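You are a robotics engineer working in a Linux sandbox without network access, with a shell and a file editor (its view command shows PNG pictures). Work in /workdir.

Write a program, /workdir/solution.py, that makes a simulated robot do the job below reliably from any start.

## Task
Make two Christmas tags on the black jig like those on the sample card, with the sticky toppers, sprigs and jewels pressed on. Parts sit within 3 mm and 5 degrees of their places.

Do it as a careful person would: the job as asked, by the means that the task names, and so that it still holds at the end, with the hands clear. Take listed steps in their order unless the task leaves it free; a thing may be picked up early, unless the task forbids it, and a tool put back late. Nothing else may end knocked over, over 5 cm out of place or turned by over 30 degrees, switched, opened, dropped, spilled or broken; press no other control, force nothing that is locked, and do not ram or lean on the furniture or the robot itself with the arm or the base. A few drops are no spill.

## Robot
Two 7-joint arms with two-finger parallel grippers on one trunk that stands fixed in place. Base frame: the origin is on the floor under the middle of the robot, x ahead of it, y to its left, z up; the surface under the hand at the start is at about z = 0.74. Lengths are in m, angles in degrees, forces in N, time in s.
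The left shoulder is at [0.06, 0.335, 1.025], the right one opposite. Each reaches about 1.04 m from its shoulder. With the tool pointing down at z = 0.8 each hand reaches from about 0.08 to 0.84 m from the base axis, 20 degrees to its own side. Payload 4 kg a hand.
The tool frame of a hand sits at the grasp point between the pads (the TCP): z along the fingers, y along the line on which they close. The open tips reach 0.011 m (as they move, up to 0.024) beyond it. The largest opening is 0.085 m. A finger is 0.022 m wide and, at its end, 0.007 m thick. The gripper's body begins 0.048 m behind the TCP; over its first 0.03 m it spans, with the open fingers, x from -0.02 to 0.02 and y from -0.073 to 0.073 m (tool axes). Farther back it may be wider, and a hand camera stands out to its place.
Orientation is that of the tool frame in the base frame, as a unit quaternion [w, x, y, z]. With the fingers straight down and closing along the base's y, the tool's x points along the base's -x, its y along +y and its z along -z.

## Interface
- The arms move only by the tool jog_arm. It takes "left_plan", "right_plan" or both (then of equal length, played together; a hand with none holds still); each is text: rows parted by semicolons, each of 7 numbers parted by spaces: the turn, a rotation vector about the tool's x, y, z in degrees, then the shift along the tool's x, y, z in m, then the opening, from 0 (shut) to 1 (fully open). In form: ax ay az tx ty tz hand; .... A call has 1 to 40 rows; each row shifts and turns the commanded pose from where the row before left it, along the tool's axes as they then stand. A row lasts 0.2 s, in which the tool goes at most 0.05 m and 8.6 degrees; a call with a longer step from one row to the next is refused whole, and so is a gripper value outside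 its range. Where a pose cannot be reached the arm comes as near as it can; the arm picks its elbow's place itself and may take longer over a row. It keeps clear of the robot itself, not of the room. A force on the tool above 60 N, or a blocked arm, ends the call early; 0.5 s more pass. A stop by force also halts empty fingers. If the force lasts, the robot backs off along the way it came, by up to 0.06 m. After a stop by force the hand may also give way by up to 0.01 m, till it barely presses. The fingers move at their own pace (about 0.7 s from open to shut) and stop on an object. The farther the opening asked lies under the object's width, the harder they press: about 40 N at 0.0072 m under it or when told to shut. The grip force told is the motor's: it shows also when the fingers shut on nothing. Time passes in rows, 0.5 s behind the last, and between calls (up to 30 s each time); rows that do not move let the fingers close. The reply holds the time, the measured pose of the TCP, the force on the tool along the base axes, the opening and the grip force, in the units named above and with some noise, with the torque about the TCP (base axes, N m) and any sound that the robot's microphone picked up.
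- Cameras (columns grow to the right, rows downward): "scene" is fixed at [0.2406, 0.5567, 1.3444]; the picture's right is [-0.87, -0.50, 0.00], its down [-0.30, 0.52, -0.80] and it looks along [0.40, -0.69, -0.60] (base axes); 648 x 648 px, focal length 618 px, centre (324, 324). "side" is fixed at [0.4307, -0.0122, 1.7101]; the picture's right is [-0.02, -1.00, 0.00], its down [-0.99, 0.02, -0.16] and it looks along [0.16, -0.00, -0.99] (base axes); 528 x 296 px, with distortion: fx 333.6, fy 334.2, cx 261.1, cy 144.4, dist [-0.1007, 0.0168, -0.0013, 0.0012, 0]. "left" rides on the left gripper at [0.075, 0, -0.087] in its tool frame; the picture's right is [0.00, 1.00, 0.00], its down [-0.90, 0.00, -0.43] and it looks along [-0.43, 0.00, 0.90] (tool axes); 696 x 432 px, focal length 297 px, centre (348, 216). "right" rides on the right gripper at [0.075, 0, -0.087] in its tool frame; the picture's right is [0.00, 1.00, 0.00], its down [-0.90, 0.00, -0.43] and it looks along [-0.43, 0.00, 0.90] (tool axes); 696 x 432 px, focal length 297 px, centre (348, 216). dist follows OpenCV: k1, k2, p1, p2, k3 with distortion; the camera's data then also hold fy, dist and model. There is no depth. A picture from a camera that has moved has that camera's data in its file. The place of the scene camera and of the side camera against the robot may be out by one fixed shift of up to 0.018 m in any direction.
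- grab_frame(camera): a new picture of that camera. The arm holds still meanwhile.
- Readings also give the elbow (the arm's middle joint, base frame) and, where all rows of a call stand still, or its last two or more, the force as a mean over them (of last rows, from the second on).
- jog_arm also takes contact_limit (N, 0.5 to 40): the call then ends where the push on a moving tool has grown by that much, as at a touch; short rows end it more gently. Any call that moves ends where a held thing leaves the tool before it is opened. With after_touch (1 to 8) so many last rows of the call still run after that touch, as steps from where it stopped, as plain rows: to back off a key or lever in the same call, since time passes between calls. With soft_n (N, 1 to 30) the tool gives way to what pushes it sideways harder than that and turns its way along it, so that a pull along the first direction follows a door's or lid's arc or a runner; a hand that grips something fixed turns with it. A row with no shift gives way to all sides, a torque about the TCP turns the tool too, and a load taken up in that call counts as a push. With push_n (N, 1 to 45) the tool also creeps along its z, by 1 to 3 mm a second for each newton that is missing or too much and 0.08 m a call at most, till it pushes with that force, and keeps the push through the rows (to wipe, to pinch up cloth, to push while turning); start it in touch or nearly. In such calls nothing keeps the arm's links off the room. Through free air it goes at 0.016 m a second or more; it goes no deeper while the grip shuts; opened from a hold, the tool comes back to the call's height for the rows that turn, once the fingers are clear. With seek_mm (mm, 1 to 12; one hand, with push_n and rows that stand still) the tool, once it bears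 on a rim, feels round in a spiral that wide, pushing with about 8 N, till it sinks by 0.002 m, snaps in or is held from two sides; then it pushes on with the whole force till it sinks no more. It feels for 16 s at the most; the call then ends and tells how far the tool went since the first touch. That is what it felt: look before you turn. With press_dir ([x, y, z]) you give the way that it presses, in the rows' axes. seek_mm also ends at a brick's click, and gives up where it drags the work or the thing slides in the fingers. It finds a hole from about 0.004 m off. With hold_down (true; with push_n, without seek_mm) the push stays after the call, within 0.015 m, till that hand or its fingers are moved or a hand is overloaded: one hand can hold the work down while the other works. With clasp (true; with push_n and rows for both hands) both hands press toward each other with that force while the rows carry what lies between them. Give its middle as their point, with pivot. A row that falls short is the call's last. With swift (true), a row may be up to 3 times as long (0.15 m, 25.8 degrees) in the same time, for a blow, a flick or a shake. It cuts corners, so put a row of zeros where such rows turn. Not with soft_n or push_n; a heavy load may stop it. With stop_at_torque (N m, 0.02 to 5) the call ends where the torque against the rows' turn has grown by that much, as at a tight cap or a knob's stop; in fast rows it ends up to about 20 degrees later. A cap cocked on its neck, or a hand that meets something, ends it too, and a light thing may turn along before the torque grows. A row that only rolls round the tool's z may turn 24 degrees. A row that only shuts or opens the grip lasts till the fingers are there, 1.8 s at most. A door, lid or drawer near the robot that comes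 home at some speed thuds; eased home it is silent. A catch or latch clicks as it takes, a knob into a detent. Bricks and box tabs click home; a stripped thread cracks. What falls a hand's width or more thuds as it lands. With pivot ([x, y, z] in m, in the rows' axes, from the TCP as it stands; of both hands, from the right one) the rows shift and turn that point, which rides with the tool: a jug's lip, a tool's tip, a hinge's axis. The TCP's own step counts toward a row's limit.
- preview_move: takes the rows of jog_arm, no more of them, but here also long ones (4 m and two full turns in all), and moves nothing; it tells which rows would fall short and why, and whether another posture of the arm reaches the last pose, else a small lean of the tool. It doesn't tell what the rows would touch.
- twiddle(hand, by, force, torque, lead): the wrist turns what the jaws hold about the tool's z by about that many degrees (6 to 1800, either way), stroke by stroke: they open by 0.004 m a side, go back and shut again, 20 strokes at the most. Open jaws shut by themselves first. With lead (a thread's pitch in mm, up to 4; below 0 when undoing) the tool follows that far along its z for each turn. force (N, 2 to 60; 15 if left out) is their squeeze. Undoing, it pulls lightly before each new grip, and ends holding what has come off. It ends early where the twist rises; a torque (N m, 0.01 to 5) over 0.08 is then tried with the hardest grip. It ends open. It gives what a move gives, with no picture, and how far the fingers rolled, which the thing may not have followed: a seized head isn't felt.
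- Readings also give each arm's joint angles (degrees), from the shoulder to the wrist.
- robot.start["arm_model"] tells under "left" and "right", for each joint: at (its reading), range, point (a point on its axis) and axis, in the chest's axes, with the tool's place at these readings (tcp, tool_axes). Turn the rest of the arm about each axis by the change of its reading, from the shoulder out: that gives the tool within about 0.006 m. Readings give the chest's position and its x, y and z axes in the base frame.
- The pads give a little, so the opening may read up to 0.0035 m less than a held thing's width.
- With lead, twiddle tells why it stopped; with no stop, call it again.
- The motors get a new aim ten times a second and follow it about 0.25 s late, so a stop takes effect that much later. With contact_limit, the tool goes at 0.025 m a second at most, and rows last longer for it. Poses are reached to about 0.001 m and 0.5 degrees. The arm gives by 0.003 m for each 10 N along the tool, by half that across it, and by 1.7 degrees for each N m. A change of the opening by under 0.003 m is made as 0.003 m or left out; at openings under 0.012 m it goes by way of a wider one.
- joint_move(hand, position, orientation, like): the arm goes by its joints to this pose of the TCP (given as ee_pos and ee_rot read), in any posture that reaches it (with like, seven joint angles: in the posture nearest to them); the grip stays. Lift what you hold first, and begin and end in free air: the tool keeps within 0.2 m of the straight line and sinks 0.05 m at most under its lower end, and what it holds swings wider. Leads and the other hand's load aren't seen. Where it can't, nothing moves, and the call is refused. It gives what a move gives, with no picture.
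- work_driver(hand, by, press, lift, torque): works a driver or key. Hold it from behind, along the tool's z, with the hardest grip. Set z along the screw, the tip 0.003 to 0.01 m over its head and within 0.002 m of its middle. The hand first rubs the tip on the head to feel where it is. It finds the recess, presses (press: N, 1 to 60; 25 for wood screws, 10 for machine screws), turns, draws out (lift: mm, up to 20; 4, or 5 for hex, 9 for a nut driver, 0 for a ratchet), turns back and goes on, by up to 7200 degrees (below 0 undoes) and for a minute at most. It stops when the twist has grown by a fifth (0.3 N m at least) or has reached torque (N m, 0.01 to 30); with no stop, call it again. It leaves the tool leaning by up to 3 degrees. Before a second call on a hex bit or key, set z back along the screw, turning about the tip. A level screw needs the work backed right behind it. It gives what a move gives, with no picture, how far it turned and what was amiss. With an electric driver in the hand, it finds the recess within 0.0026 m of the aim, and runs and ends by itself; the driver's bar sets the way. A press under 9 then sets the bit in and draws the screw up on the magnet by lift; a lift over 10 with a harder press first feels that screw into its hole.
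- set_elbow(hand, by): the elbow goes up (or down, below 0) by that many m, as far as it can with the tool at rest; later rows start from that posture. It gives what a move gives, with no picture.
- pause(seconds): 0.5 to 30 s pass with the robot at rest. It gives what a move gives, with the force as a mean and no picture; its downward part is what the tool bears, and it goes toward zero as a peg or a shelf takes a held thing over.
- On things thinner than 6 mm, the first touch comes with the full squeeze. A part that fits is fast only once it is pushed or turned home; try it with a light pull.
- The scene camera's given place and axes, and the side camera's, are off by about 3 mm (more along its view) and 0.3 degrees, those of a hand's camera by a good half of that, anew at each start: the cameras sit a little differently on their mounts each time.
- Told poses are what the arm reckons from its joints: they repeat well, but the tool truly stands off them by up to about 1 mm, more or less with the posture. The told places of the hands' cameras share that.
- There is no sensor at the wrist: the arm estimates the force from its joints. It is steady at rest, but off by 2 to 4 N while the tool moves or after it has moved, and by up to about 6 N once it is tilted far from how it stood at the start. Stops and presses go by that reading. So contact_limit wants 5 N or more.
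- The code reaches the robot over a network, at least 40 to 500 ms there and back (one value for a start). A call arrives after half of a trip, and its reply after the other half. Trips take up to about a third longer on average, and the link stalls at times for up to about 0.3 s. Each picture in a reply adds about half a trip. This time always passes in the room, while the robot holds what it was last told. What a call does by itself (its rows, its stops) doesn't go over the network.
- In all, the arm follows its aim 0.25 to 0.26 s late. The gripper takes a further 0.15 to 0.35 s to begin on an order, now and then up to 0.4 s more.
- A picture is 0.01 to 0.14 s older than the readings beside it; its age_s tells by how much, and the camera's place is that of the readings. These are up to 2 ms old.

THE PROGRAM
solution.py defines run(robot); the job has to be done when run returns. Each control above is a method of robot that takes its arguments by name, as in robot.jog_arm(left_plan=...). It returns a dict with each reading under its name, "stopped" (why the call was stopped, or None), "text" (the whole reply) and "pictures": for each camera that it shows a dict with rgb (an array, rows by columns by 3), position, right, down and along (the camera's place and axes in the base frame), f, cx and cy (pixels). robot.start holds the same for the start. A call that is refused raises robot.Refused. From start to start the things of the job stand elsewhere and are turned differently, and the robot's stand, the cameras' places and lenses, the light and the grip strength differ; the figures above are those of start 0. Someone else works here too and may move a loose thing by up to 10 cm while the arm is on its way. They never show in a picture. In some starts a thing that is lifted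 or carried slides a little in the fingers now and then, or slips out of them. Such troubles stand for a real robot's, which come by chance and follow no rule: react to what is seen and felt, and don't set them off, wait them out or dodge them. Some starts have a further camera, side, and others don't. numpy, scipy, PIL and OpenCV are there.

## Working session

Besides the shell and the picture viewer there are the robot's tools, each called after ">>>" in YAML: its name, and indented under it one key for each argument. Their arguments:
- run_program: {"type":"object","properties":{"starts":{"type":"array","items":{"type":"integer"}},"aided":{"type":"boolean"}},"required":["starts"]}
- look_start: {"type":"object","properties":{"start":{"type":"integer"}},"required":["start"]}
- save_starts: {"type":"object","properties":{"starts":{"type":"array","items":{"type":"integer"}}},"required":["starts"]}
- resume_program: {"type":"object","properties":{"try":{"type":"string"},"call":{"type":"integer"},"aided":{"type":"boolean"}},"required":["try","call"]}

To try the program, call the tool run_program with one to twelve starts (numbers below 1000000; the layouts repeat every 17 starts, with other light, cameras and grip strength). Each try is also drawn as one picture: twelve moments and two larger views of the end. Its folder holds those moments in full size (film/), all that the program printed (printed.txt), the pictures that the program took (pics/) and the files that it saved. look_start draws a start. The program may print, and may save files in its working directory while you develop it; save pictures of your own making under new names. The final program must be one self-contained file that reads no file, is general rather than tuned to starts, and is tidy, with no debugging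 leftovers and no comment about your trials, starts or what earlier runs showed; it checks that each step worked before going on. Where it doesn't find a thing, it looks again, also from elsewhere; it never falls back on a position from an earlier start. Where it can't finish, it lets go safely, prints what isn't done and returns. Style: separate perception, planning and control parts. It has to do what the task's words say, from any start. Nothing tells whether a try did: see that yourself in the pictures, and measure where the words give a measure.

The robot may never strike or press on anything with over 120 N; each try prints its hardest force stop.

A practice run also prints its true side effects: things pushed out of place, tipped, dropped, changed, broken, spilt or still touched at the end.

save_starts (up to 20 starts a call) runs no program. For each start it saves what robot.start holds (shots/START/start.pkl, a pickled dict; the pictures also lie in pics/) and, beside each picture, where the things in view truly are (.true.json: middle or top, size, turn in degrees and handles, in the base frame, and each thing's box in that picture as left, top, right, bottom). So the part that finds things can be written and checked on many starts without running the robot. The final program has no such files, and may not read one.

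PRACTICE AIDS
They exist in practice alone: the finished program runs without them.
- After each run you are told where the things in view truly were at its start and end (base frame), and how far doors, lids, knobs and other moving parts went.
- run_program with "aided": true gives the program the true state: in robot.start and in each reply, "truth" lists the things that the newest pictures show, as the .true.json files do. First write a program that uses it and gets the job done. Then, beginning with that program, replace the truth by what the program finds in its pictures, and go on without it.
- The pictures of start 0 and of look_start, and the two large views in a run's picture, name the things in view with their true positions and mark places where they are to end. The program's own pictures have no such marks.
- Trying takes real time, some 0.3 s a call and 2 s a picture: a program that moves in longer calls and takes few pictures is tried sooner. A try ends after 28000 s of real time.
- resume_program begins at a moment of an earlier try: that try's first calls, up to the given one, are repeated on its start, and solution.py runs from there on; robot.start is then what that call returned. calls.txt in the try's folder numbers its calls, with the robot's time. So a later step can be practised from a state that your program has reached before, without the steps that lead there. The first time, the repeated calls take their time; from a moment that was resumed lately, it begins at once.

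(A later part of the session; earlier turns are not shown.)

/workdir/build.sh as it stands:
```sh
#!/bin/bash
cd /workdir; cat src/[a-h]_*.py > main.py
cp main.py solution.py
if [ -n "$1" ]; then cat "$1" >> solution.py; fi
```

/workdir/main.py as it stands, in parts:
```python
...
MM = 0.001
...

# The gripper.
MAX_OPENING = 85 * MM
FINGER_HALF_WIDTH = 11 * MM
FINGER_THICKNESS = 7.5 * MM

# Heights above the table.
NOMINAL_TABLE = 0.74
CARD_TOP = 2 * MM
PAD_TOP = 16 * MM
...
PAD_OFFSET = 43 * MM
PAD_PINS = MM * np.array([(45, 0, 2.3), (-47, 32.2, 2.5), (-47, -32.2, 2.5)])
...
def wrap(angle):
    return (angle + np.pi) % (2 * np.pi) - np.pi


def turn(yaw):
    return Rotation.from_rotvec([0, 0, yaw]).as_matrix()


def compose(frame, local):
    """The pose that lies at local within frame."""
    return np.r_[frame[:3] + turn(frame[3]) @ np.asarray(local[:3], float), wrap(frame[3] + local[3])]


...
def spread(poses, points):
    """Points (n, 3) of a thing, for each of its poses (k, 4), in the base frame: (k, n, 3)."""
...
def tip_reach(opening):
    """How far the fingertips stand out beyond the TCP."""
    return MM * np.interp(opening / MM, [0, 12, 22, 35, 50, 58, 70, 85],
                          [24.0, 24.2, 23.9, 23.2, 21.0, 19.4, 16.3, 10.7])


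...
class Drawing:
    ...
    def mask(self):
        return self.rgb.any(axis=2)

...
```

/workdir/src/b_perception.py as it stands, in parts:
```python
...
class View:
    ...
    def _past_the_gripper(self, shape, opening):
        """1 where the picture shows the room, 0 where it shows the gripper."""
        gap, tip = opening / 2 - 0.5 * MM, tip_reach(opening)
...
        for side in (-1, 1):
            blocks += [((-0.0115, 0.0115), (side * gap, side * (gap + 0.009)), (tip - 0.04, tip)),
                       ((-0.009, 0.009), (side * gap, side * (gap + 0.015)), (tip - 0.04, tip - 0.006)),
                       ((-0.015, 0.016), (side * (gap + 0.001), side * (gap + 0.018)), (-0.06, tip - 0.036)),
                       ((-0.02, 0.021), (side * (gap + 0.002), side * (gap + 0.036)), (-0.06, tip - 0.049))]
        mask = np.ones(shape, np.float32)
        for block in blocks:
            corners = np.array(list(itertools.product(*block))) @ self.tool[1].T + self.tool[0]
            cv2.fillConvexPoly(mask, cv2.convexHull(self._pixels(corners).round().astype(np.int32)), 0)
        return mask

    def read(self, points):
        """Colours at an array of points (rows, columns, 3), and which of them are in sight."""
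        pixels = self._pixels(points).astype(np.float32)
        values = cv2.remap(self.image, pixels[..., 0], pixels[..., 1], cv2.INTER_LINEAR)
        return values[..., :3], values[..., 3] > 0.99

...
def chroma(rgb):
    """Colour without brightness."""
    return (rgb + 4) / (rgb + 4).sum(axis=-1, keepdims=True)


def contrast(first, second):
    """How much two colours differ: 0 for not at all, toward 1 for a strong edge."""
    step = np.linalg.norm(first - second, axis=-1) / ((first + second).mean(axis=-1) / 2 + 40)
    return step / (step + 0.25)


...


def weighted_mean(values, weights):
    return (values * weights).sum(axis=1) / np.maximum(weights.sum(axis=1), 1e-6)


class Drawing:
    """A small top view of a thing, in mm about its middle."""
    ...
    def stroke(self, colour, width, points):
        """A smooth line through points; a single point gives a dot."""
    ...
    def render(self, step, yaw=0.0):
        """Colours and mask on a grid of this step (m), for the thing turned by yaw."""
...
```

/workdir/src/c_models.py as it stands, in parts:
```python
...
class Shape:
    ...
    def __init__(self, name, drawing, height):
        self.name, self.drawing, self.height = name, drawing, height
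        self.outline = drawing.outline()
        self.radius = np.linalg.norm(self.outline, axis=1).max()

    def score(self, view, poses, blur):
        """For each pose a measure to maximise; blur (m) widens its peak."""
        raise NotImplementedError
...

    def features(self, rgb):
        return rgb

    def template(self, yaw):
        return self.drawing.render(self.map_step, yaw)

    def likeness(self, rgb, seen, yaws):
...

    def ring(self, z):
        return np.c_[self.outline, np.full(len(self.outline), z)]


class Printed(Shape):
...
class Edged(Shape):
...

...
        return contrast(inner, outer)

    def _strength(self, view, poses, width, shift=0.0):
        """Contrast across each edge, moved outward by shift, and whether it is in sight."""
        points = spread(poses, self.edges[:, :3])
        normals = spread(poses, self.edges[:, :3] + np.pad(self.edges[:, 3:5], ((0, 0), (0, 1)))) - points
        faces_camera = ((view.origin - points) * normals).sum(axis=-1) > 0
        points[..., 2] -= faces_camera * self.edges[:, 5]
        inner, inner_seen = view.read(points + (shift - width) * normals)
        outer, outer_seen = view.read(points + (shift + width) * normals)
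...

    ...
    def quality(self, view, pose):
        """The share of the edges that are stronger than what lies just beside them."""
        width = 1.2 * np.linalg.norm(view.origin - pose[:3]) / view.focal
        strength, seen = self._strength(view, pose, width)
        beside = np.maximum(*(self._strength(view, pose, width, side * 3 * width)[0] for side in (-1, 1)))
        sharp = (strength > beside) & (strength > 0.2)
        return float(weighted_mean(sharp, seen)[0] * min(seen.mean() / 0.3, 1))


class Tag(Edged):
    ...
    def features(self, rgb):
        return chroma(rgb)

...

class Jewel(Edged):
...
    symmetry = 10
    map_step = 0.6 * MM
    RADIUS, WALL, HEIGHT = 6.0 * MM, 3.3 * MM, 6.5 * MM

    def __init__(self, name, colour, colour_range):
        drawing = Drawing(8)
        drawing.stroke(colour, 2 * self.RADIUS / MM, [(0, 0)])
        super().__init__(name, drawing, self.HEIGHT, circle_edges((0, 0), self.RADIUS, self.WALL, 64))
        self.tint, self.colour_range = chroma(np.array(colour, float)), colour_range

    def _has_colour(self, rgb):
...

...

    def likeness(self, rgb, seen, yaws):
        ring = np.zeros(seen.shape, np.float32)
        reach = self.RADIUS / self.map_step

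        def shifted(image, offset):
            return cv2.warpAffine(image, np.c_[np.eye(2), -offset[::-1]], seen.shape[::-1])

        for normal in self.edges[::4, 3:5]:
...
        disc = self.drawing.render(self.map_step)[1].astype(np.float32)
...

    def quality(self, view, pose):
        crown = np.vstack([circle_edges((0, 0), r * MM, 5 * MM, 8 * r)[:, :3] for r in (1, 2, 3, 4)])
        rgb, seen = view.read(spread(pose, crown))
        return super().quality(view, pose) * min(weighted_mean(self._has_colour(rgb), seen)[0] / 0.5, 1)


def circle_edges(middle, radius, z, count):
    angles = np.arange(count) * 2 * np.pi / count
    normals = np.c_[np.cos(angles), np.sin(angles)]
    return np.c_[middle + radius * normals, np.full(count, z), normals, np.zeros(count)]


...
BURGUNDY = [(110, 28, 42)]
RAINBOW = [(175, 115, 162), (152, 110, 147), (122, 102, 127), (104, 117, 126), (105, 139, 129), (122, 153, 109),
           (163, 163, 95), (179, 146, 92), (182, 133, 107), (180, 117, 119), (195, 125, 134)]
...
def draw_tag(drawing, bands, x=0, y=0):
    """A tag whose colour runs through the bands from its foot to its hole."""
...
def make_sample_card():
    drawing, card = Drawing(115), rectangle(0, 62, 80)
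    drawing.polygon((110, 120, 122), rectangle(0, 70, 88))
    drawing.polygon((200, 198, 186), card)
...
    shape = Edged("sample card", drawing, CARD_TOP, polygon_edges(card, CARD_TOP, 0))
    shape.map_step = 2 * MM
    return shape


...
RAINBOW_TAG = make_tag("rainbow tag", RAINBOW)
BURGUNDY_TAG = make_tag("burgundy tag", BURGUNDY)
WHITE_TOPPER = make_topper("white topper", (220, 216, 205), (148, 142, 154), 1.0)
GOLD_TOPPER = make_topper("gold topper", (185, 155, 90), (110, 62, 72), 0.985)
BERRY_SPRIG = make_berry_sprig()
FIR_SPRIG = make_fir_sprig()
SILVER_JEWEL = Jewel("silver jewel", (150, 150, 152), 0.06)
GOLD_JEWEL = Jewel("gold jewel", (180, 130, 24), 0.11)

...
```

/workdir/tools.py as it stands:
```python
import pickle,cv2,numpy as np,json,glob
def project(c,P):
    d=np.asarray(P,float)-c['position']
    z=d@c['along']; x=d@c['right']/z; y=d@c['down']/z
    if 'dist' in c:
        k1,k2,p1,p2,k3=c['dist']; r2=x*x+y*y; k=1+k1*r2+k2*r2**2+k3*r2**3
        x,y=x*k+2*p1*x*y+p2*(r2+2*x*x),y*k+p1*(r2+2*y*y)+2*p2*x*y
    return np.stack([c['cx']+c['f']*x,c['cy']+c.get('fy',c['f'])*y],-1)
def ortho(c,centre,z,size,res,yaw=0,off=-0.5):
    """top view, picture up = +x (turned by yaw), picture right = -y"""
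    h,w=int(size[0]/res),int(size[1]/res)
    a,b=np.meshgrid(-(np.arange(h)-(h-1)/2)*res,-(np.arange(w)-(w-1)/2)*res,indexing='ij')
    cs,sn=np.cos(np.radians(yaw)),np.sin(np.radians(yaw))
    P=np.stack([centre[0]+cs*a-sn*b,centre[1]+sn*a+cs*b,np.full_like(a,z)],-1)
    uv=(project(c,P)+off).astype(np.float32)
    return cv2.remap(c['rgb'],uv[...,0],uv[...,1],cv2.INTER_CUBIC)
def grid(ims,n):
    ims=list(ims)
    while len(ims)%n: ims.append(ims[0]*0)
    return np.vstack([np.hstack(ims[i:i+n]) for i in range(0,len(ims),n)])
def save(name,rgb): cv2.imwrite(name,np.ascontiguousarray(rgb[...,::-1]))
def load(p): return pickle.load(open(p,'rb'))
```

```bash
cd /workdir && python - <<'E'
import re
p='src/c_models.py'; s=open(p).read()
a=s.index('class Jewel(Edged):'); b=s.index('def circle_edges')
s=s[:a]+'''class Jewel(Edged):
    """A round faceted stone, known by its colour and by the rim of its crown."""
    symmetry = 10
    map_step = 0.6 * MM
    RADIUS, WALL, HEIGHT = 6.0 * MM, 3.3 * MM, 6.5 * MM

    def __init__(self, name, colour, colour_range):
        drawing = Drawing(8)
        drawing.stroke(colour, 2 * self.RADIUS / MM, [(0, 0)])
        super().__init__(name, drawing, self.HEIGHT, circle_edges((0, 0), self.RADIUS, self.WALL, 64))
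        self.tint, self.colour_range = chroma(np.array(colour, float)), colour_range

    def _has_colour(self, rgb):
        """From 0 to 1."""
        return 1 / (1 + (np.linalg.norm(chroma(rgb) - self.tint, axis=-1) / self.colour_range) ** 4)

    def edge(self, inner, outer):
        """Facets differ in brightness alone, so edges within the stone's colour count for little."""
        return colour_contrast(inner, outer) * self._has_colour(inner) * (1 - 0.5 * self._has_colour(outer))

    def likeness(self, rgb, seen, yaws):
        ring = np.zeros(seen.shape, np.float32)
        reach = self.RADIUS / self.map_step

        def shifted(image, offset):
            return cv2.warpAffine(image, np.c_[np.eye(2), -offset[::-1]], seen.shape[::-1])

        for normal in self.edges[::4, 3:5]:
            ring += self.edge(shifted(rgb, normal * (reach - 3)), shifted(rgb, normal * (reach + 3))) / 16
        disc = self.drawing.render(self.map_step)[1].astype(np.float32)
        coloured = cv2.filter2D(self._has_colour(rgb) * seen, -1, disc / disc.sum())
        return 2 * ring * np.minimum(coloured / 0.6, 1), np.full(seen.shape, yaws[len(yaws) // 2])

    def quality(self, view, pose):
        crown = np.vstack([circle_edges((0, 0), r * MM, 5 * MM, 8 * r)[:, :3] for r in (1, 2, 3, 4)])
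        rgb, seen = view.read(spread(pose, crown))
        return super().quality(view, pose) * min(weighted_mean(self._has_colour(rgb), seen)[0] / 0.5, 1)


'''+s[b:]
s=s.replace('''    def _strength(self, view, poses, width, shift=0.0):''','''    def edge(self, inner, outer):
        return contrast(inner, outer)

    def _strength(self, view, poses, width, shift=0.0):''')
s=s.replace("return contrast(inner, outer), inner_seen & outer_seen","return self.edge(inner, outer), inner_seen & outer_seen")
s=s.replace("(strength > 0.25)","(strength > 0.2)")
s=s.replace('''    def features(self, rgb):
        return chroma(rgb)
''','''    def features(self, rgb):
        return chroma(rgb)

    def edge(self, inner, outer):
        return colour_contrast(inner, outer)
''')
s=s.replace("draw_tag(drawing, RAINBOW, 5, 39)","draw_tag(drawing, RAINBOW, 6, 43)").replace("draw_tag(drawing, BURGUNDY, 5, -39)","draw_tag(drawing, BURGUNDY, 6, -43)")
s=s.replace('Jewel("silver jewel", (150, 150, 154), 0.07)','Jewel("silver jewel", (150, 150, 152), 0.06)').replace('(180, 130, 24), 0.12)','(180, 130, 24), 0.11)')
open(p,'w').write(s)
p='src/b_perception.py'; s=open(p).read()
s=s.replace('''def weighted_mean''','''def colour_contrast(first, second):
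    """Like contrast, but a change of hue counts for much more than one of brightness."""
    hue = np.linalg.norm(chroma(first) - chroma(second), axis=-1) / 0.04
    brightness = np.log((first.sum(axis=-1) + 30) / (second.sum(axis=-1) + 30)) / 0.35
    step = np.hypot(hue, brightness)
    return step / (step + 1.5)


def weighted_mean''')
s=s.replace("blocks = [((-0.02, 0.02), (-0.04, 0.04), (-0.06, -0.046))]","blocks = [((-0.02, 0.02), (-0.04, 0.04), (-0.07, -0.055))]")
open(p,'w').write(s)
E
./build.sh; python tmp/t1.py
```

```text
import 0.7825412750244141
jig (0.525, -0.025, 0.74)
   jig_0 524.9 -24.6 740.0 0.0 [1.0] | freez 524.8 -24.6 740.2 0.0 0.8s
   jig_90 524.6 -24.6 740.0 0.2 [0.89] | freez 524.8 -24.4 740.3 0.1 0.8s
   jig_180 524.3 -24.4 740.0 -0.0 [0.89] | freez 524.5 -24.5 740.4 -0.1 0.8s
   jig_270 524.6 -24.6 740.0 -0.1 [0.91] | freez 524.5 -24.4 739.7 0.1 0.8s
   joint 524.7 -24.6 740.3 0.1
sample card (0.685, -0.025, 0.74)
   sb_0 684.5 -24.3 740.0 0.1 [0.64] | freez 684.4 -24.4 740.4 0.0 0.7s
   sb_90 684.5 -24.7 740.0 0.0 [0.96] | freez 684.5 -24.4 740.4 0.0 0.6s
   sb_180 684.5 -24.4 740.0 0.0 [1.0] | freez 684.6 -24.5 740.4 0.0 0.6s
   sb_270 684.5 -24.3 740.0 0.0 [0.94] | freez 684.5 -24.6 740.4 -0.0 0.6s
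   joint 684.5 -24.5 740.4 0.0
burgundy tag (0.659, -0.264, 0.762)
   btag_0 658.4 -264.1 762.0 2.1 [0.92] | freez 658.4 -264.1 761.7 2.1 0.3s
   btag_90 658.4 -263.9 762.0 2.4 [0.87] | freez 658.4 -264.1 761.7 2.1 0.3s
   btag_180 658.5 -264.1 762.0 2.1 [0.94] | freez 658.4 -264.1 761.8 2.1 0.3s
   btag_270 658.4 -264.1 762.0 2.0 [0.94] | freez 658.4 -264.0 761.6 2.0 0.3s
   joint 658.4 -264.1 761.7 2.1
rainbow tag (0.561, 0.198, 0.762)
   rtag_90 560.1 198.4 762.0 9.2 [1.0] | freez 560.0 198.5 762.5 9.2 0.3s
   rtag_180 560.2 198.5 762.0 9.1 [1.0] | freez 560.3 198.4 762.6 9.1 0.3s
   joint 560.2 198.4 762.4 9.2
gold topper (0.508, -0.237, 0.762)
   gtop_0 507.1 -236.6 762.0 1.2 [0.82] | freez 506.8 -236.6 762.7 1.3 0.3s
   gtop_90 507.0 -236.6 762.0 0.9 [0.76] | freez 507.0 -236.4 762.6 1.0 0.3s
   gtop_180 507.1 -236.6 762.0 1.0 [0.8] | freez 507.4 -236.6 762.9 1.1 0.3s
   gtop_270 507.0 -236.6 762.0 1.0 [0.71] | freez 507.1 -236.8 762.6 1.2 0.3s
   joint 507.1 -236.6 762.1 1.1
white topper (0.418, 0.142, 0.762)
   wtop_0 417.1 141.9 762.0 8.9 [0.79] | freez 417.1 141.9 762.1 8.9 0.3s
   wtop_90 417.1 141.8 762.0 9.0 [0.89] | freez 417.1 141.8 762.0 9.0 0.3s
   wtop_180 417.0 141.9 762.0 8.9 [0.94] | freez 417.0 141.9 761.9 8.9 0.3s
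   wtop_270 417.1 141.9 762.0 9.1 [0.79] | freez 417.1 141.9 761.9 9.1 0.3s
   joint 417.1 141.9 762.2 9.0
berry sprig (0.552, 0.123, 0.762)
   berry_0 552.0 123.4 762.0 9.0 [0.94, 0.17] | freez 552.2 123.4 761.5 9.1 0.3s
   berry_90 551.9 123.4 762.0 9.1 [0.94, 0.3] | freez 551.9 123.1 761.3 9.1 0.3s
   berry_180 551.9 123.4 762.0 9.1 [0.93, 0.25] | freez 551.7 123.4 761.5 9.1 0.3s
   berry_270 552.0 123.4 762.0 9.0 [0.9, 0.33, 0.29] | freez 552.0 123.7 761.3 9.0 0.3s
   joint 551.9 123.4 762.1 9.1
fir sprig (0.607, 0.133, 0.762)
   berry_0 606.2 133.0 762.0 9.2 [0.87] | freez 605.8 133.0 762.5 9.2 0.2s
   berry_90 606.2 133.0 762.0 9.1 [0.94, -0.07] | freez 605.7 133.3 762.9 9.1 0.3s
   berry_180 606.2 133.0 762.0 9.1 [0.96] | freez 606.1 132.9 762.9 9.1 0.2s
   berry_270 606.2 133.0 762.0 9.1 [0.92, -0.1] | freez 605.8 132.6 762.9 9.1 0.2s
   joint 606.2 133.0 762.1 9.1
silver jewel (0.498, 0.114, 0.762)
   berry_0 498.1 114.6 762.0 0.0 [0.53, 0.3, 0.26] | freez 496.5 113.1 750.8 0.0 0.1s
   berry_90 497.2 114.1 762.0 0.0 [0.81, 0.76, 0.35] | freez 494.6 111.5 756.5 0.0 0.1s
   berry_180 497.0 114.4 762.0 0.0 [0.84, 0.54, 0.2] | freez 491.4 113.7 755.2 0.0 0.1s
   berry_270 497.2 114.6 762.0 0.0 [0.81, 0.19, 0.19] | freez 494.4 116.1 756.5 0.0 0.1s
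   joint 497.3 114.4 762.3 0.0
gold jewel (0.581, -0.194, 0.762)
   gj_0 580.7 -194.2 762.0 0.0 [0.97] | freez 581.8 -194.1 758.8 0.0 0.1s
   gj_90 580.8 -194.2 762.0 0.0 [1.0] | freez 580.7 -195.4 759.0 0.0 0.1s
   gj_180 580.6 -194.0 762.0 0.0 [0.83] | freez 579.3 -194.1 758.8 0.0 0.1s
   gj_270 580.6 -194.0 762.0 0.0 [0.88] | freez 580.7 -194.7 763.7 0.0 0.1s
   joint 580.7 -194.1 761.9 0.0
burgundy tag (0.69, -0.065, 0.742)
   sb_0 690.5 -67.4 742.0 -0.0 [0.98] | freez 690.7 -67.5 741.0 0.1 0.3s
   sb_90 690.5 -67.4 742.0 0.1 [1.0] | freez 690.5 -67.7 741.1 0.1 0.3s
   sb_180 690.6 -67.5 742.0 0.0 [0.97] | freez 690.4 -67.5 741.2 0.0 0.4s
   sb_270 690.5 -67.5 742.0 0.0 [0.98] | freez 690.5 -67.3 741.1 -0.1 0.3s
   joint 690.5 -67.5 741.3 0.0
gold topper (0.69, -0.065, 0.744)
   sb_0 686.3 -67.2 744.0 -1.1 [0.82] | freez 685.9 -67.2 745.1 -1.0 0.3s
   sb_90 686.3 -67.2 744.0 -1.1 [0.75] | freez 686.3 -66.9 744.9 -1.0 0.3s
   sb_180 686.5 -67.2 744.0 -1.1 [0.81] | freez 687.0 -67.2 745.4 -0.8 0.3s
   sb_270 686.3 -67.3 744.0 -1.3 [0.74] | freez 686.3 -67.7 745.3 -1.2 0.3s
   joint 686.4 -67.2 743.9 -1.1
rainbow tag (0.69, 0.015, 0.742)
   sr_90 690.5 18.7 742.0 0.0 [0.95] | freez 690.5 18.7 741.9 0.0 0.3s
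   sr_180 690.6 18.7 742.0 0.0 [0.96] | freez 690.5 18.7 742.2 0.0 0.4s
   joint 690.5 18.7 742.0 -0.0
white topper (0.69, 0.015, 0.744)
   sr_90 686.3 18.7 744.0 -0.1 [0.9] | freez 686.3 18.6 743.7 -0.2 0.3s
   sr_180 686.5 18.6 744.0 0.0 [0.94] | freez 686.4 18.6 743.8 0.0 0.3s
   joint 686.4 18.7 743.8 -0.1
berry sprig (0.66, 0.015, 0.744)
   sr_90 649.5 27.0 744.0 -0.1 [0.93, 0.39, 0.36] | freez 649.4 26.9 743.5 0.0 0.3s
   sr_180 649.5 27.0 744.0 0.1 [0.9, 0.38, 0.36] | freez 649.6 27.0 744.2 0.1 0.3s
   joint 649.5 27.0 743.9 -0.0
fir sprig (0.71, 0.015, 0.744)
   sr_90 721.4 22.0 744.0 7.8 [0.95, 0.28] | freez 721.1 22.2 744.9 8.0 0.3s
   sr_180 721.4 22.0 744.0 8.0 [0.97, 0.28] | freez 721.5 21.9 745.0 8.0 0.3s
   joint 721.4 21.9 743.9 8.0
silver jewel (0.66, 0, 0.744)
   sr_90 659.5 0.4 744.0 0.0 [0.58, 0.28, 0.19] | freez 659.6 0.7 744.6 0.0 0.1s
   sr_180 659.1 0.6 744.0 0.0 [0.88, 0.33, 0.28] | freez 661.0 1.0 747.3 0.0 0.1s
   joint 659.7 0.8 745.0 0.0
[('720.7 -53.4 744.0 0.0', 0.95), ('649.5 -61.5 744.0 0.0', 0.94), ('661.7 -84.5 744.0 0.0', 0.92)]
[('721.4 -53.4 744.0 0.0', 1.0), ('649.4 -61.5 744.0 0.0', 0.98), ('661.5 -84.2 744.0 0.0', 0.98)]
[('649.7 -61.4 744.0 0.0', 0.92), ('661.9 -84.3 744.0 0.0', 0.91), ('721.6 -53.4 744.0 0.0', 0.84)]
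[('661.4 -84.4 744.0 0.0', 1.0), ('649.7 -61.7 744.0 0.0', 0.94), ('721.1 -53.9 744.0 0.0', 0.77)]
```

View /workdir/tmp/m.png

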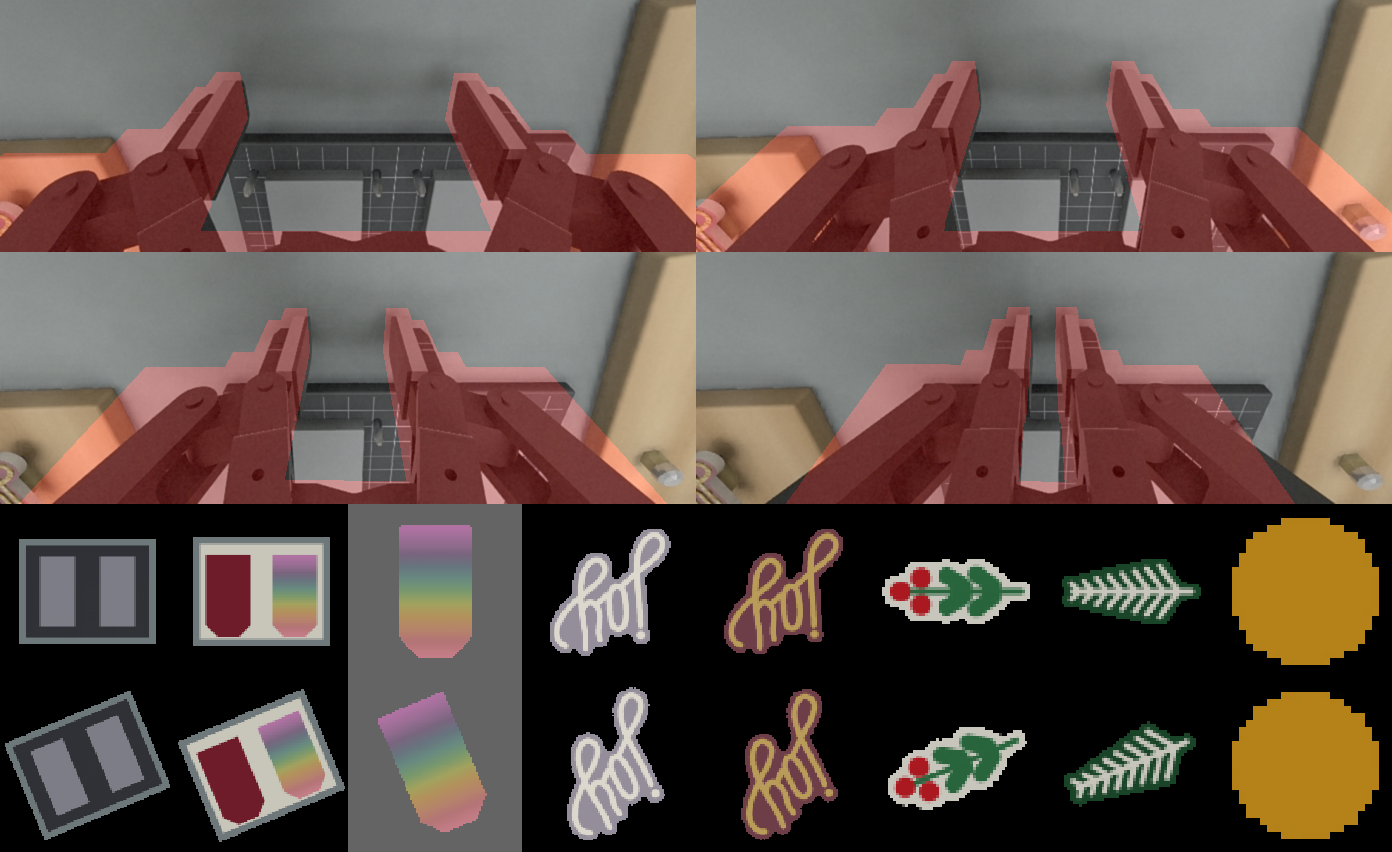

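```bash
cd /workdir && cat > src/d_planning.py <<'E'
# --------------------------------------------------------------------------------------
# Planning
# --------------------------------------------------------------------------------------

@dataclass(frozen=True)
class Part:
    """A kind of part and how it may be handled."""
    shape: Shape
    step: int       # the leaflet's step in which it is put on
    holds: tuple    # (yaw of the hand, middle of the contact along the pad, allowed shifts of the pad)
    wall: float     # height of the sides that the pads can bear on
    sink: float     # how far the fingertips go under its underside where there is room


def holds(*rows):
    """Holds in degrees and mm, each also with the hand turned half round."""
    return tuple((np.radians(yaw + half), sign * middle * MM, tuple(MM * np.array(shifts)))
                 for yaw, middle, shifts in rows for half, sign in ((0, 1), (180, -1)))


TAG_HOLDS = holds((0, 0, (0, -12, 12, -24, 24)))
TOPPER_HOLDS = holds((0, 10, (0,)))
SPRIG_SHIFTS = (0, -2, 2, -4, 4, -6, 6)
JEWEL_HOLDS = holds(*((yaw, 0, SPRIG_SHIFTS) for yaw in range(-90, 90, 9)))

TAGS = [Part(RAINBOW_TAG, 2, TAG_HOLDS, 2 * MM, 3 * MM), Part(BURGUNDY_TAG, 2, TAG_HOLDS, 2 * MM, 3 * MM)]

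# What goes on each tag, in an order that leaves room for the fingers.
TRIMMINGS = {
    RAINBOW_TAG: [Part(BERRY_SPRIG, 3, holds((90, -2, (0,)), (0, 0, SPRIG_SHIFTS)), 3.8 * MM, 0),
                  Part(FIR_SPRIG, 3, holds((0, 0, SPRIG_SHIFTS)), 3.8 * MM, 0),
                  Part(WHITE_TOPPER, 3, TOPPER_HOLDS, 4.2 * MM, 0),
                  Part(SILVER_JEWEL, 4, JEWEL_HOLDS, Jewel.WALL, 0)],
    BURGUNDY_TAG: [Part(GOLD_TOPPER, 3, TOPPER_HOLDS, 4.2 * MM, 0)] + 3 * [Part(GOLD_JEWEL, 4, JEWEL_HOLDS, Jewel.WALL, 0)],
}

TIP_CLEARANCE = 0.5 * MM
APPROACH_GAP = 3.5 * MM
RELEASE_GAP = 2 * MM
PITCHES = np.radians([0, 4, -4, 8, -8, 11, -11, 14, -14, 17, -17])


@dataclass
class Grip:
    """How a thing is held: the TCP's pose in the thing's frame, the hand's pitch, and the width held."""
    pose: np.ndarray
    pitch: float
    width: float


def tool_axes(yaw, pitch):
    """Fingers down; at yaw 0 they close along y and a pitch leans their tips forward."""
    return Rotation.from_euler("ZY", [yaw, -pitch]).as_matrix() @ np.diag([-1.0, 1.0, -1.0])


def within_reach(shoulder, pose, pitch):
    wrist = pose[:3] - WRIST_TO_TCP * tool_axes(pose[3], pitch)[:, 2]
    return np.linalg.norm(wrist - shoulder) <= WRIST_REACH


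def least_pitch(shoulder, pose):
    """The smallest pitch with which the hand gets to pose, or None."""
    return next((pitch for pitch in (*PITCHES, *(2 * PITCHES[-4:])) if within_reach(shoulder, pose, pitch)), None)


def make_grip(part, yaw, middle, shift, pitch, sink):
    """The grip on a part, or None where the pads would not get enough of it."""
    outline = part.shape.outline @ turn(yaw)[:2, :2]
    across = outline[np.abs(outline[:, 0] - middle - shift) < FINGER_HALF_WIDTH, 1]
    slope = np.sin(pitch)
    tip_height = -sink if sink else TIP_CLEARANCE + FINGER_HALF_WIDTH * abs(slope)
    if tip_height - shift * slope > part.wall - 1.3 * MM:
        return None
    tip = np.array([middle + shift, (across.max() + across.min()) / 2, tip_height])
    tcp = tip - tip_reach(np.ptp(across)) * np.array([slope, 0, -np.cos(pitch)])
    return Grip(np.r_[turn(yaw) @ tcp, yaw], pitch, np.ptp(across))


def finger_clearance(pose, grip, gap, obstacles):
    """How far the fingers, opened by gap a side round a thing at pose, stay from points (n, 2)."""
    if not len(obstacles):
        return np.inf
    tcp = compose(pose, grip.pose)
    local = (obstacles - tcp[:2]) @ turn(tcp[3])[:2, :2]
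    along = np.abs(local[:, 0] - (tip_reach(grip.width) - 3 * MM) * np.sin(grip.pitch)) - FINGER_HALF_WIDTH
    thickness = FINGER_THICKNESS + gap
    across = np.abs(np.abs(local[:, 1]) - grip.width / 2 - thickness / 2) - thickness / 2
    outside = np.hypot(np.maximum(along, 0), np.maximum(across, 0))
    return float(np.min(outside + np.minimum(np.maximum(along, across), 0)))


def footprints(things):
    """Points (n, 2) that cover things given as (shape, pose)."""
    return np.vstack([np.empty((0, 2))] + [spread(pose, shape.cover)[0, :, :2] for shape, pose in things])


def pin_footprints(pad):
    rims = np.vstack([circle_edges(pin[:2], pin[2], 0, 12)[:, :3] for pin in PAD_PINS])
    return spread(pad, rims)[0, :, :2]


def plan_grips(part, source, target, shoulder, near_source, near_target, raised):
    """Ways to take a part from source to target, best first: each a grip and the pose that the
    part is taken to have, which for a jewel may be any of its turns. raised tells that the
    part lies on its pedestal, with room under its edges."""
    near_source, near_target = (points[np.linalg.norm(points - pose[:2], axis=1) < 0.06]
                                for points, pose in ((near_source, source), (near_target, target)))
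    plans = []
    for (yaw, middle, shifts), spin in itertools.product(part.holds, range(part.shape.symmetry)):
        spin = wrap(2 * np.pi * spin / part.shape.symmetry)
        pose = source + [0, 0, 0, spin]
        for shift in shifts:
            for pitch in PITCHES:
                grip = make_grip(part, yaw, middle, shift, pitch, part.sink * raised)
                if grip and all(within_reach(shoulder, compose(end, grip.pose) + [0, 0, 0.02, 0], pitch)
                                for end in (pose, target)):
                    break
            else:
                continue
            room = min(finger_clearance(pose, grip, APPROACH_GAP, near_source),
                       finger_clearance(target, grip, RELEASE_GAP, near_target))
            facing = sum(abs(wrap(end[3] + yaw)) for end in (pose, target))
            cost = (3 * max(4 - room / MM, 0) + 30 * abs(pitch) + 0.5 * abs(shift) / MM + facing + 2 * (spin != 0))
            if room > -1 * MM:
                plans.append((cost, grip, pose))
    return [plan[1:] for plan in sorted(plans, key=lambda plan: plan[0])]


E
python - <<'E'
p='/workdir/src/a_head.py'; s=open(p).read()
s=s.replace('''# The gripper.
''','''# The arms and grippers.
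SHOULDER = np.array([0.06, 0.335, 1.025])
WRIST_TO_TCP = 0.3095
WRIST_REACH = 0.718
''')
s=s.replace('''# Heights above the table.
NOMINAL_TABLE = 0.74
''','''# Each hand's heights are shifted so that the table lies at TABLE. The others count from there.
TABLE = 0.74
''')
open(p,'w').write(s)
p='/workdir/src/c_models.py'; s=open(p).read()
s=s.replace('''        self.radius = np.linalg.norm(self.outline, axis=1).max()
''','''        self.radius = np.linalg.norm(self.outline, axis=1).max()
        inside = (np.argwhere(drawing.mask[::16, ::16]) * 16 - drawing.half) * drawing.STEP * MM
        self.cover = np.pad(np.vstack([self.outline, inside]), ((0, 0), (0, 1)))
''')
s=s.replace('''
    def ring(self, z):
        return np.c_[self.outline, np.full(len(self.outline), z)]
''','')
open(p,'w').write(s)
E
./build.sh
cat > tmp/plan.py <<'E'
import sys,time,json; sys.path.insert(0,'.')
from main import *
from tools import save,grid
L={RAINBOW_TAG:[(-41,8.3,0),(30.9,3.2,8),(-4.1,0,0),(-31,-18,0)],BURGUNDY_TAG:[(-4.1,0.3,-1.1),(31.1,14.1,0),(-29,-17,0),(-41.1,6,0)]}
def run(start,draw=False):
    tr={}
    import glob
    for f in glob.glob(f'shots/{start}/pics/*.true.json'):
        t=json.load(open(f)); t=t if isinstance(t,list) else t.get('things',t)
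        for o in t:
            c=o.get('centre') or o.get('middle')
            tr[(o['name'],tuple(c))]=o
    def get(n): return sorted([np.r_[k[1][:2],0.762,np.radians(o['yaw']+90)] for k,o in tr.items() if n in k[0]],key=lambda p:p[0])
    names={'berry sprig':'berry','fir sprig':'fir sprig','white topper':'white joy','gold topper':'gold joy','silver jewel':'silver jewel','gold jewel':'gold jewel','rainbow tag':'thick rainbow','burgundy tag':'thick burgundy'}
    bl=get('rainbow trimmings') ; br=get('burgundy trimmings')
    jig=np.r_[(get('thick rainbow')[0][:2]+get('thick burgundy')[0][:2])/2-[0.1,0],0.74,0]
    ims=[]
    for tag,sg in zip(TAGS,(1,-1)):
        sh=SHOULDER*[1,sg,1]; pad=compose(jig,[0,sg*PAD_OFFSET,PAD_TOP,0]); laid=[]; used=0
        for part,loc in [(tag,None)]+list(zip(TRIMMINGS[tag.shape],L[tag.shape])):
            src=get(names[part.shape.name])
            if part.shape is GOLD_JEWEL: src=src[used:]; used+=1
            if not src: print('  missing',part.shape.name); continue
            src=src[0]
            tgt=pad if loc is None else compose(pad,[loc[0]*MM,loc[1]*MM,2*MM,np.radians(loc[2])])
            obs=np.vstack([pin_footprints(pad),footprints(laid)])
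            t=time.time(); P=plan_grips(part,src,tgt,sh,np.empty((0,2)),obs,True); t=time.time()-t
            if not P: print(start,part.shape.name,'NO PLAN',src); continue
            g,p=P[0]
            if draw or g.pitch: print(start,part.shape.name,'src',src[:2],'grip',(g.pose[:3]*1e3).round(1),np.degrees([g.pose[3],g.pitch,p[3]-src[3]]).round(),'w %.1f'%(g.width*1e3),'room %.1f'%(1e3*finger_clearance(tgt,g,RELEASE_GAP,obs)),'%.1fs'%t)
            if draw:
                im=np.full((560,360,3),255,np.uint8); px=lambda q:(np.c_[180-(q[:,1]-pad[1])*4000,280-(q[:,0]-pad[0])*4000]).round().astype(np.int32)
                for q,c in [(spread(pad,np.pad(tag.shape.outline,((0,0),(0,1))))[0],(0,0,0)),(obs,(0,0,255)),(footprints([(part.shape,tgt)]),(255,0,0))]:
                    for u in px(q): cv2.circle(im,tuple(map(int,u)),1,c,-1)
                tcp=compose(tgt,g.pose)
                for s in (1,-1):
                    r=np.array([(a*0.011+0.021*np.sin(g.pitch),s*(g.width/2+b),0) for a,b in((1,0),(1,0.0095),(-1,0.0095),(-1,0))])
                    cv2.polylines(im,[px(spread(tcp,r)[0])],True,(0,150,0),1)
                ims.append(im)
            if loc: laid.append((part.shape,tgt))
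    if draw: save('tmp/m.png',grid(ims,5))
run(0,True)
for s in range(1,17): run(s)
E
python tmp/plan.py
```

```text
0 rainbow tag src [0.722 0.191] grip [ 0.   0.  16.4] [0. 0. 0.] w 58.0 room 33.5 0.0s
0 berry sprig src [0.7   0.119] grip [-0.  -2.  24.6] [90.  0.  0.] w 15.2 room 12.5 0.0s
0 fir sprig src [0.755 0.119] grip [-1.6  0.  24.5] [0. 4. 0.] w 32.8 room 9.3 0.0s
0 white topper src [0.571 0.161] grip [10.  -4.1 22.9] [0. 0. 0.] w 40.1 room 8.0 0.0s
0 silver jewel src [0.645 0.12 ] grip [ 0.   0.  24.7] [-54.   0.   0.] w 11.9 room 0.0 0.3s
0 burgundy tag src [ 0.695 -0.262] grip [ 0.   0.  16.4] [0. 0. 0.] w 58.0 room 33.5 0.0s
0 gold topper src [ 0.552 -0.208] grip [10. -4. 23.] [0. 0. 0.] w 39.5 room 29.6 0.0s
0 gold jewel src [ 0.631 -0.179] grip [ 0.   0.  24.7] [-9.  0.  0.] w 11.9 room 2.5 0.3s
0 gold jewel src [ 0.686 -0.187] grip [ 0.  -0.  24.7] [36.  0.  0.] w 11.9 room 4.1 0.3s
0 gold jewel src [ 0.74  -0.194] grip [-0.   0.  24.7] [27.  0.  0.] w 12.0 room 4.5 0.3s
3 fir sprig src [0.766 0.184] grip [-1.6  0.  24.5] [0. 4. 0.] w 32.8 room 9.3 0.0s
3 burgundy tag src [ 0.793 -0.191] grip [-2.7  0.  16.2] [0. 8. 0.] w 58.0 room 33.1 0.0s
3 gold jewel src [ 0.712 -0.126] grip [-1.7  0.3 25.4] [-9.  4.  0.] w 11.9 room 2.4 0.6s
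3 gold jewel src [ 0.767 -0.121] grip [-5.4 -1.8 25.4] [18.  4.  0.] w 11.9 room 4.2 0.8s
3 gold jewel src [ 0.822 -0.116] grip [-0.9 -0.6 26.9] [36. 17.  0.] w 11.9 room 0.8 0.9s
4 fir sprig src [0.706 0.008] grip [-1.6  0.  24.5] [0. 4. 0.] w 32.8 room 9.3 0.0s
6 fir sprig src [0.773 0.129] grip [-3.2  0.  25.1] [0. 8. 0.] w 32.8 room 9.3 0.0s
6 gold jewel src [ 0.771 -0.185] grip [-1.6 -0.5 25.4] [18.  4.  0.] w 11.9 room 4.1 0.6s
7 fir sprig src [0.76  0.134] grip [-1.6  0.  24.5] [0. 4. 0.] w 32.8 room 9.3 0.0s
8 fir sprig src [0.745 0.058] grip [-3.2  0.  25.1] [0. 8. 0.] w 32.8 room 9.3 0.0s
10 fir sprig src [0.774 0.218] grip [-1.6  0.  24.5] [0. 4. 0.] w 32.8 room 9.3 0.0s
10 gold jewel src [ 0.759 -0.105] grip [-3.5 -1.1 25.4] [18.  4.  0.] w 11.9 room 4.2 0.8s
13 rainbow tag src [0.748 0.144] grip [-1.4  0.  16.4] [0. 4. 0.] w 58.0 room 33.3 0.0s
13 berry sprig src [0.726 0.072] grip [-0.  -0.3 25.3] [90. -4.  0.] w 15.2 room 12.3 0.0s
13 fir sprig src [0.781 0.071] grip [-2.4  0.  25.5] [ 0. 11.  0.] w 32.8 room 9.0 0.0s
15 burgundy tag src [ 0.765 -0.155] grip [-1.4  0.  16.4] [0. 4. 0.] w 58.0 room 33.3 0.0s
15 gold jewel src [ 0.738 -0.085] grip [-1.4 -1.  25.4] [36.  4.  0.] w 11.9 room 4.3 0.6s
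15 gold jewel src [ 0.792 -0.079] grip [-0.1  0.  26.6] [   0.  -14. -144.] w 11.8 room 4.0 0.9s
16 fir sprig src [0.75  0.088] grip [-1.6  0.  24.5] [0. 4. 0.] w 32.8 room 9.3 0.0s
```

View /workdir/tmp/m.png

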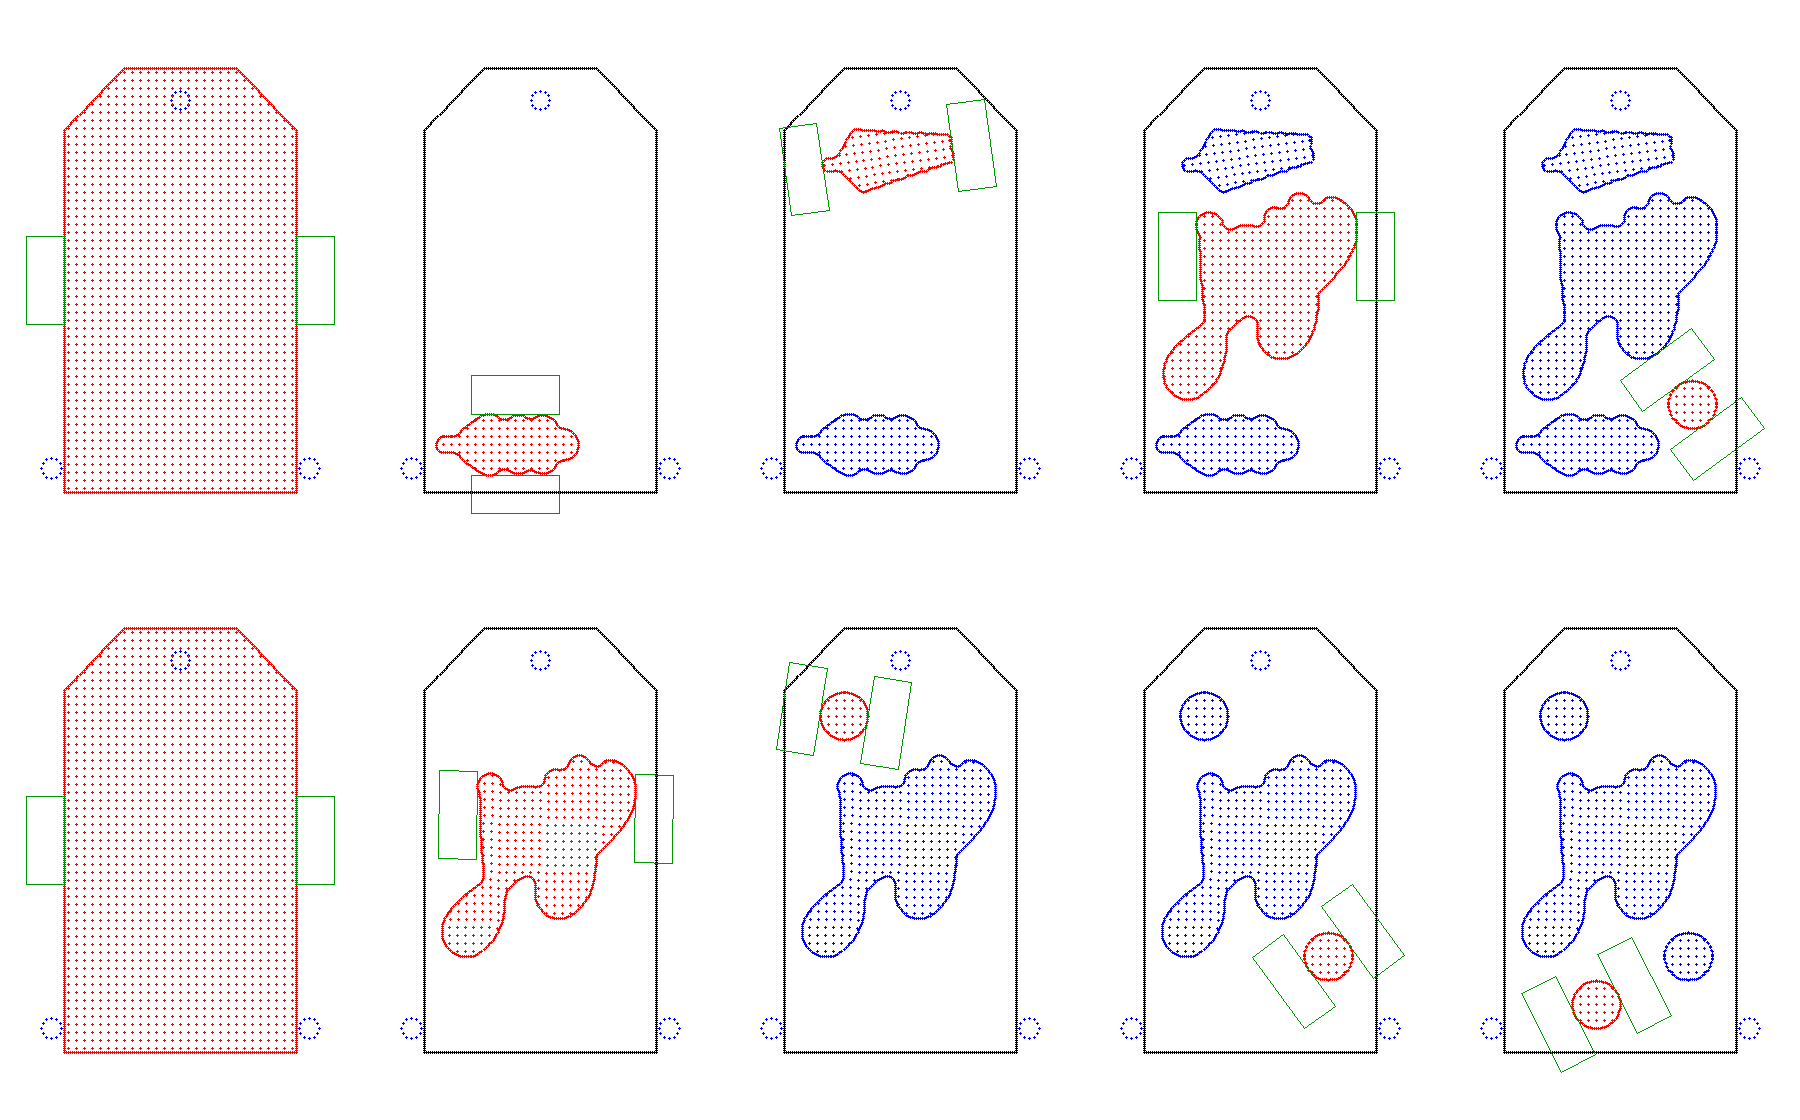

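```bash
cd /workdir && cat > tmp/plan2.py <<'E'
import sys; sys.path.insert(0,'.')
from main import *
pad=np.zeros(4); P=lambda x,y,a:np.array([x*MM,y*MM,0,np.radians(a)])
def table(part,tgt,laid):
    obs=np.vstack([pin_footprints(pad),footprints(laid)])
    print('shift',*['%5d'%s for s in range(-8,9,2)])
    for yaw in range(-90,91,9):
        print('%5d'%yaw,*['%5.1f'%(1e3*finger_clearance(tgt,make_grip(part,np.radians(yaw),0,s*MM,0,0),RELEASE_GAP,obs)) for s in range(-8,9,2)])
table(TRIMMINGS[RAINBOW_TAG][3],P(-31,-18,0),[(BERRY_SPRIG,P(-41,8.3,0)),(WHITE_TOPPER,P(-4.1,0,0))])
E
python tmp/plan2.py
python - <<'E'
import sys; sys.path.insert(0,'/workdir')
from tools import *
ims=[]
for n in ['005_start11/down','005_start11/pre','006_start11/gold jewel_grip','006_start11/gold jewel_over']:
    im=load(f'/workdir/runs/{n}.pkl')['pictures']['right']['rgb']; im=(255*(im/255)**.6).astype(np.uint8)
    ims.append(cv2.resize(im[190:350,230:470],None,fx=3,fy=3,interpolation=cv2.INTER_CUBIC))
save('/workdir/tmp/m.png',grid(ims,2))
E
```

```text
shift    -8    -6    -4    -2     0     2     4     6     8
  -90  -4.6  -4.6  -4.6  -4.4  -2.4  -1.2  -1.7  -2.0  -2.0
  -81  -4.6  -4.6  -4.2  -2.9  -2.2  -1.7  -0.9  -0.1   0.1
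  -72  -3.6  -3.4  -2.6  -1.5  -1.0  -1.0  -0.9  -0.6   0.1
  -63  -1.3  -1.3  -0.9  -0.2  -0.2  -0.2  -0.2  -0.2  -0.2
  -54  -2.5  -1.6  -0.4   0.0   0.0   0.0   0.0   0.0   0.0
  -45  -4.4  -3.4  -1.9  -0.2  -0.2  -0.2  -0.2  -0.2  -0.2
  -36  -4.6  -4.5  -3.3  -1.3  -1.3  -1.3  -1.3  -1.3  -1.3
  -27  -4.7  -4.7  -4.7  -3.0  -2.2  -2.8  -3.0  -3.0  -3.0
  -18  -4.7  -4.7  -4.7  -3.8  -2.6  -3.2  -3.8  -4.5  -4.7
   -9  -4.6  -4.6  -4.6  -4.6  -3.3  -3.0  -4.2  -4.7  -4.7
    0  -4.7  -4.7  -4.7  -4.7  -4.5  -3.0  -3.6  -4.6  -4.6
    9  -4.7  -4.7  -4.7  -4.7  -4.7  -3.9  -2.8  -3.9  -4.6
   18  -4.5  -4.5  -4.5  -4.5  -4.5  -4.3  -3.7  -2.5  -3.6
   27  -3.8  -3.8  -3.8  -3.8  -3.8  -3.8  -3.8  -3.4  -2.5
   36  -3.4  -3.4  -3.4  -3.4  -3.4  -3.4  -3.4  -3.4  -3.2
   45  -3.0  -3.5  -3.5  -3.5  -3.5  -3.5  -3.5  -3.5  -3.5
   54  -2.0  -3.1  -3.8  -4.0  -4.0  -4.0  -4.0  -4.0  -4.6
   63  -1.6  -2.1  -3.4  -4.2  -4.7  -4.7  -4.7  -4.7  -4.7
   72  -3.0  -1.0  -2.2  -3.7  -4.6  -4.7  -4.7  -4.7  -4.7
   81  -3.8  -2.8  -0.9  -2.2  -4.1  -4.6  -4.6  -4.6  -4.6
   90  -2.0  -2.0  -1.7  -1.2  -2.5  -4.5  -4.6  -4.6  -4.6
```

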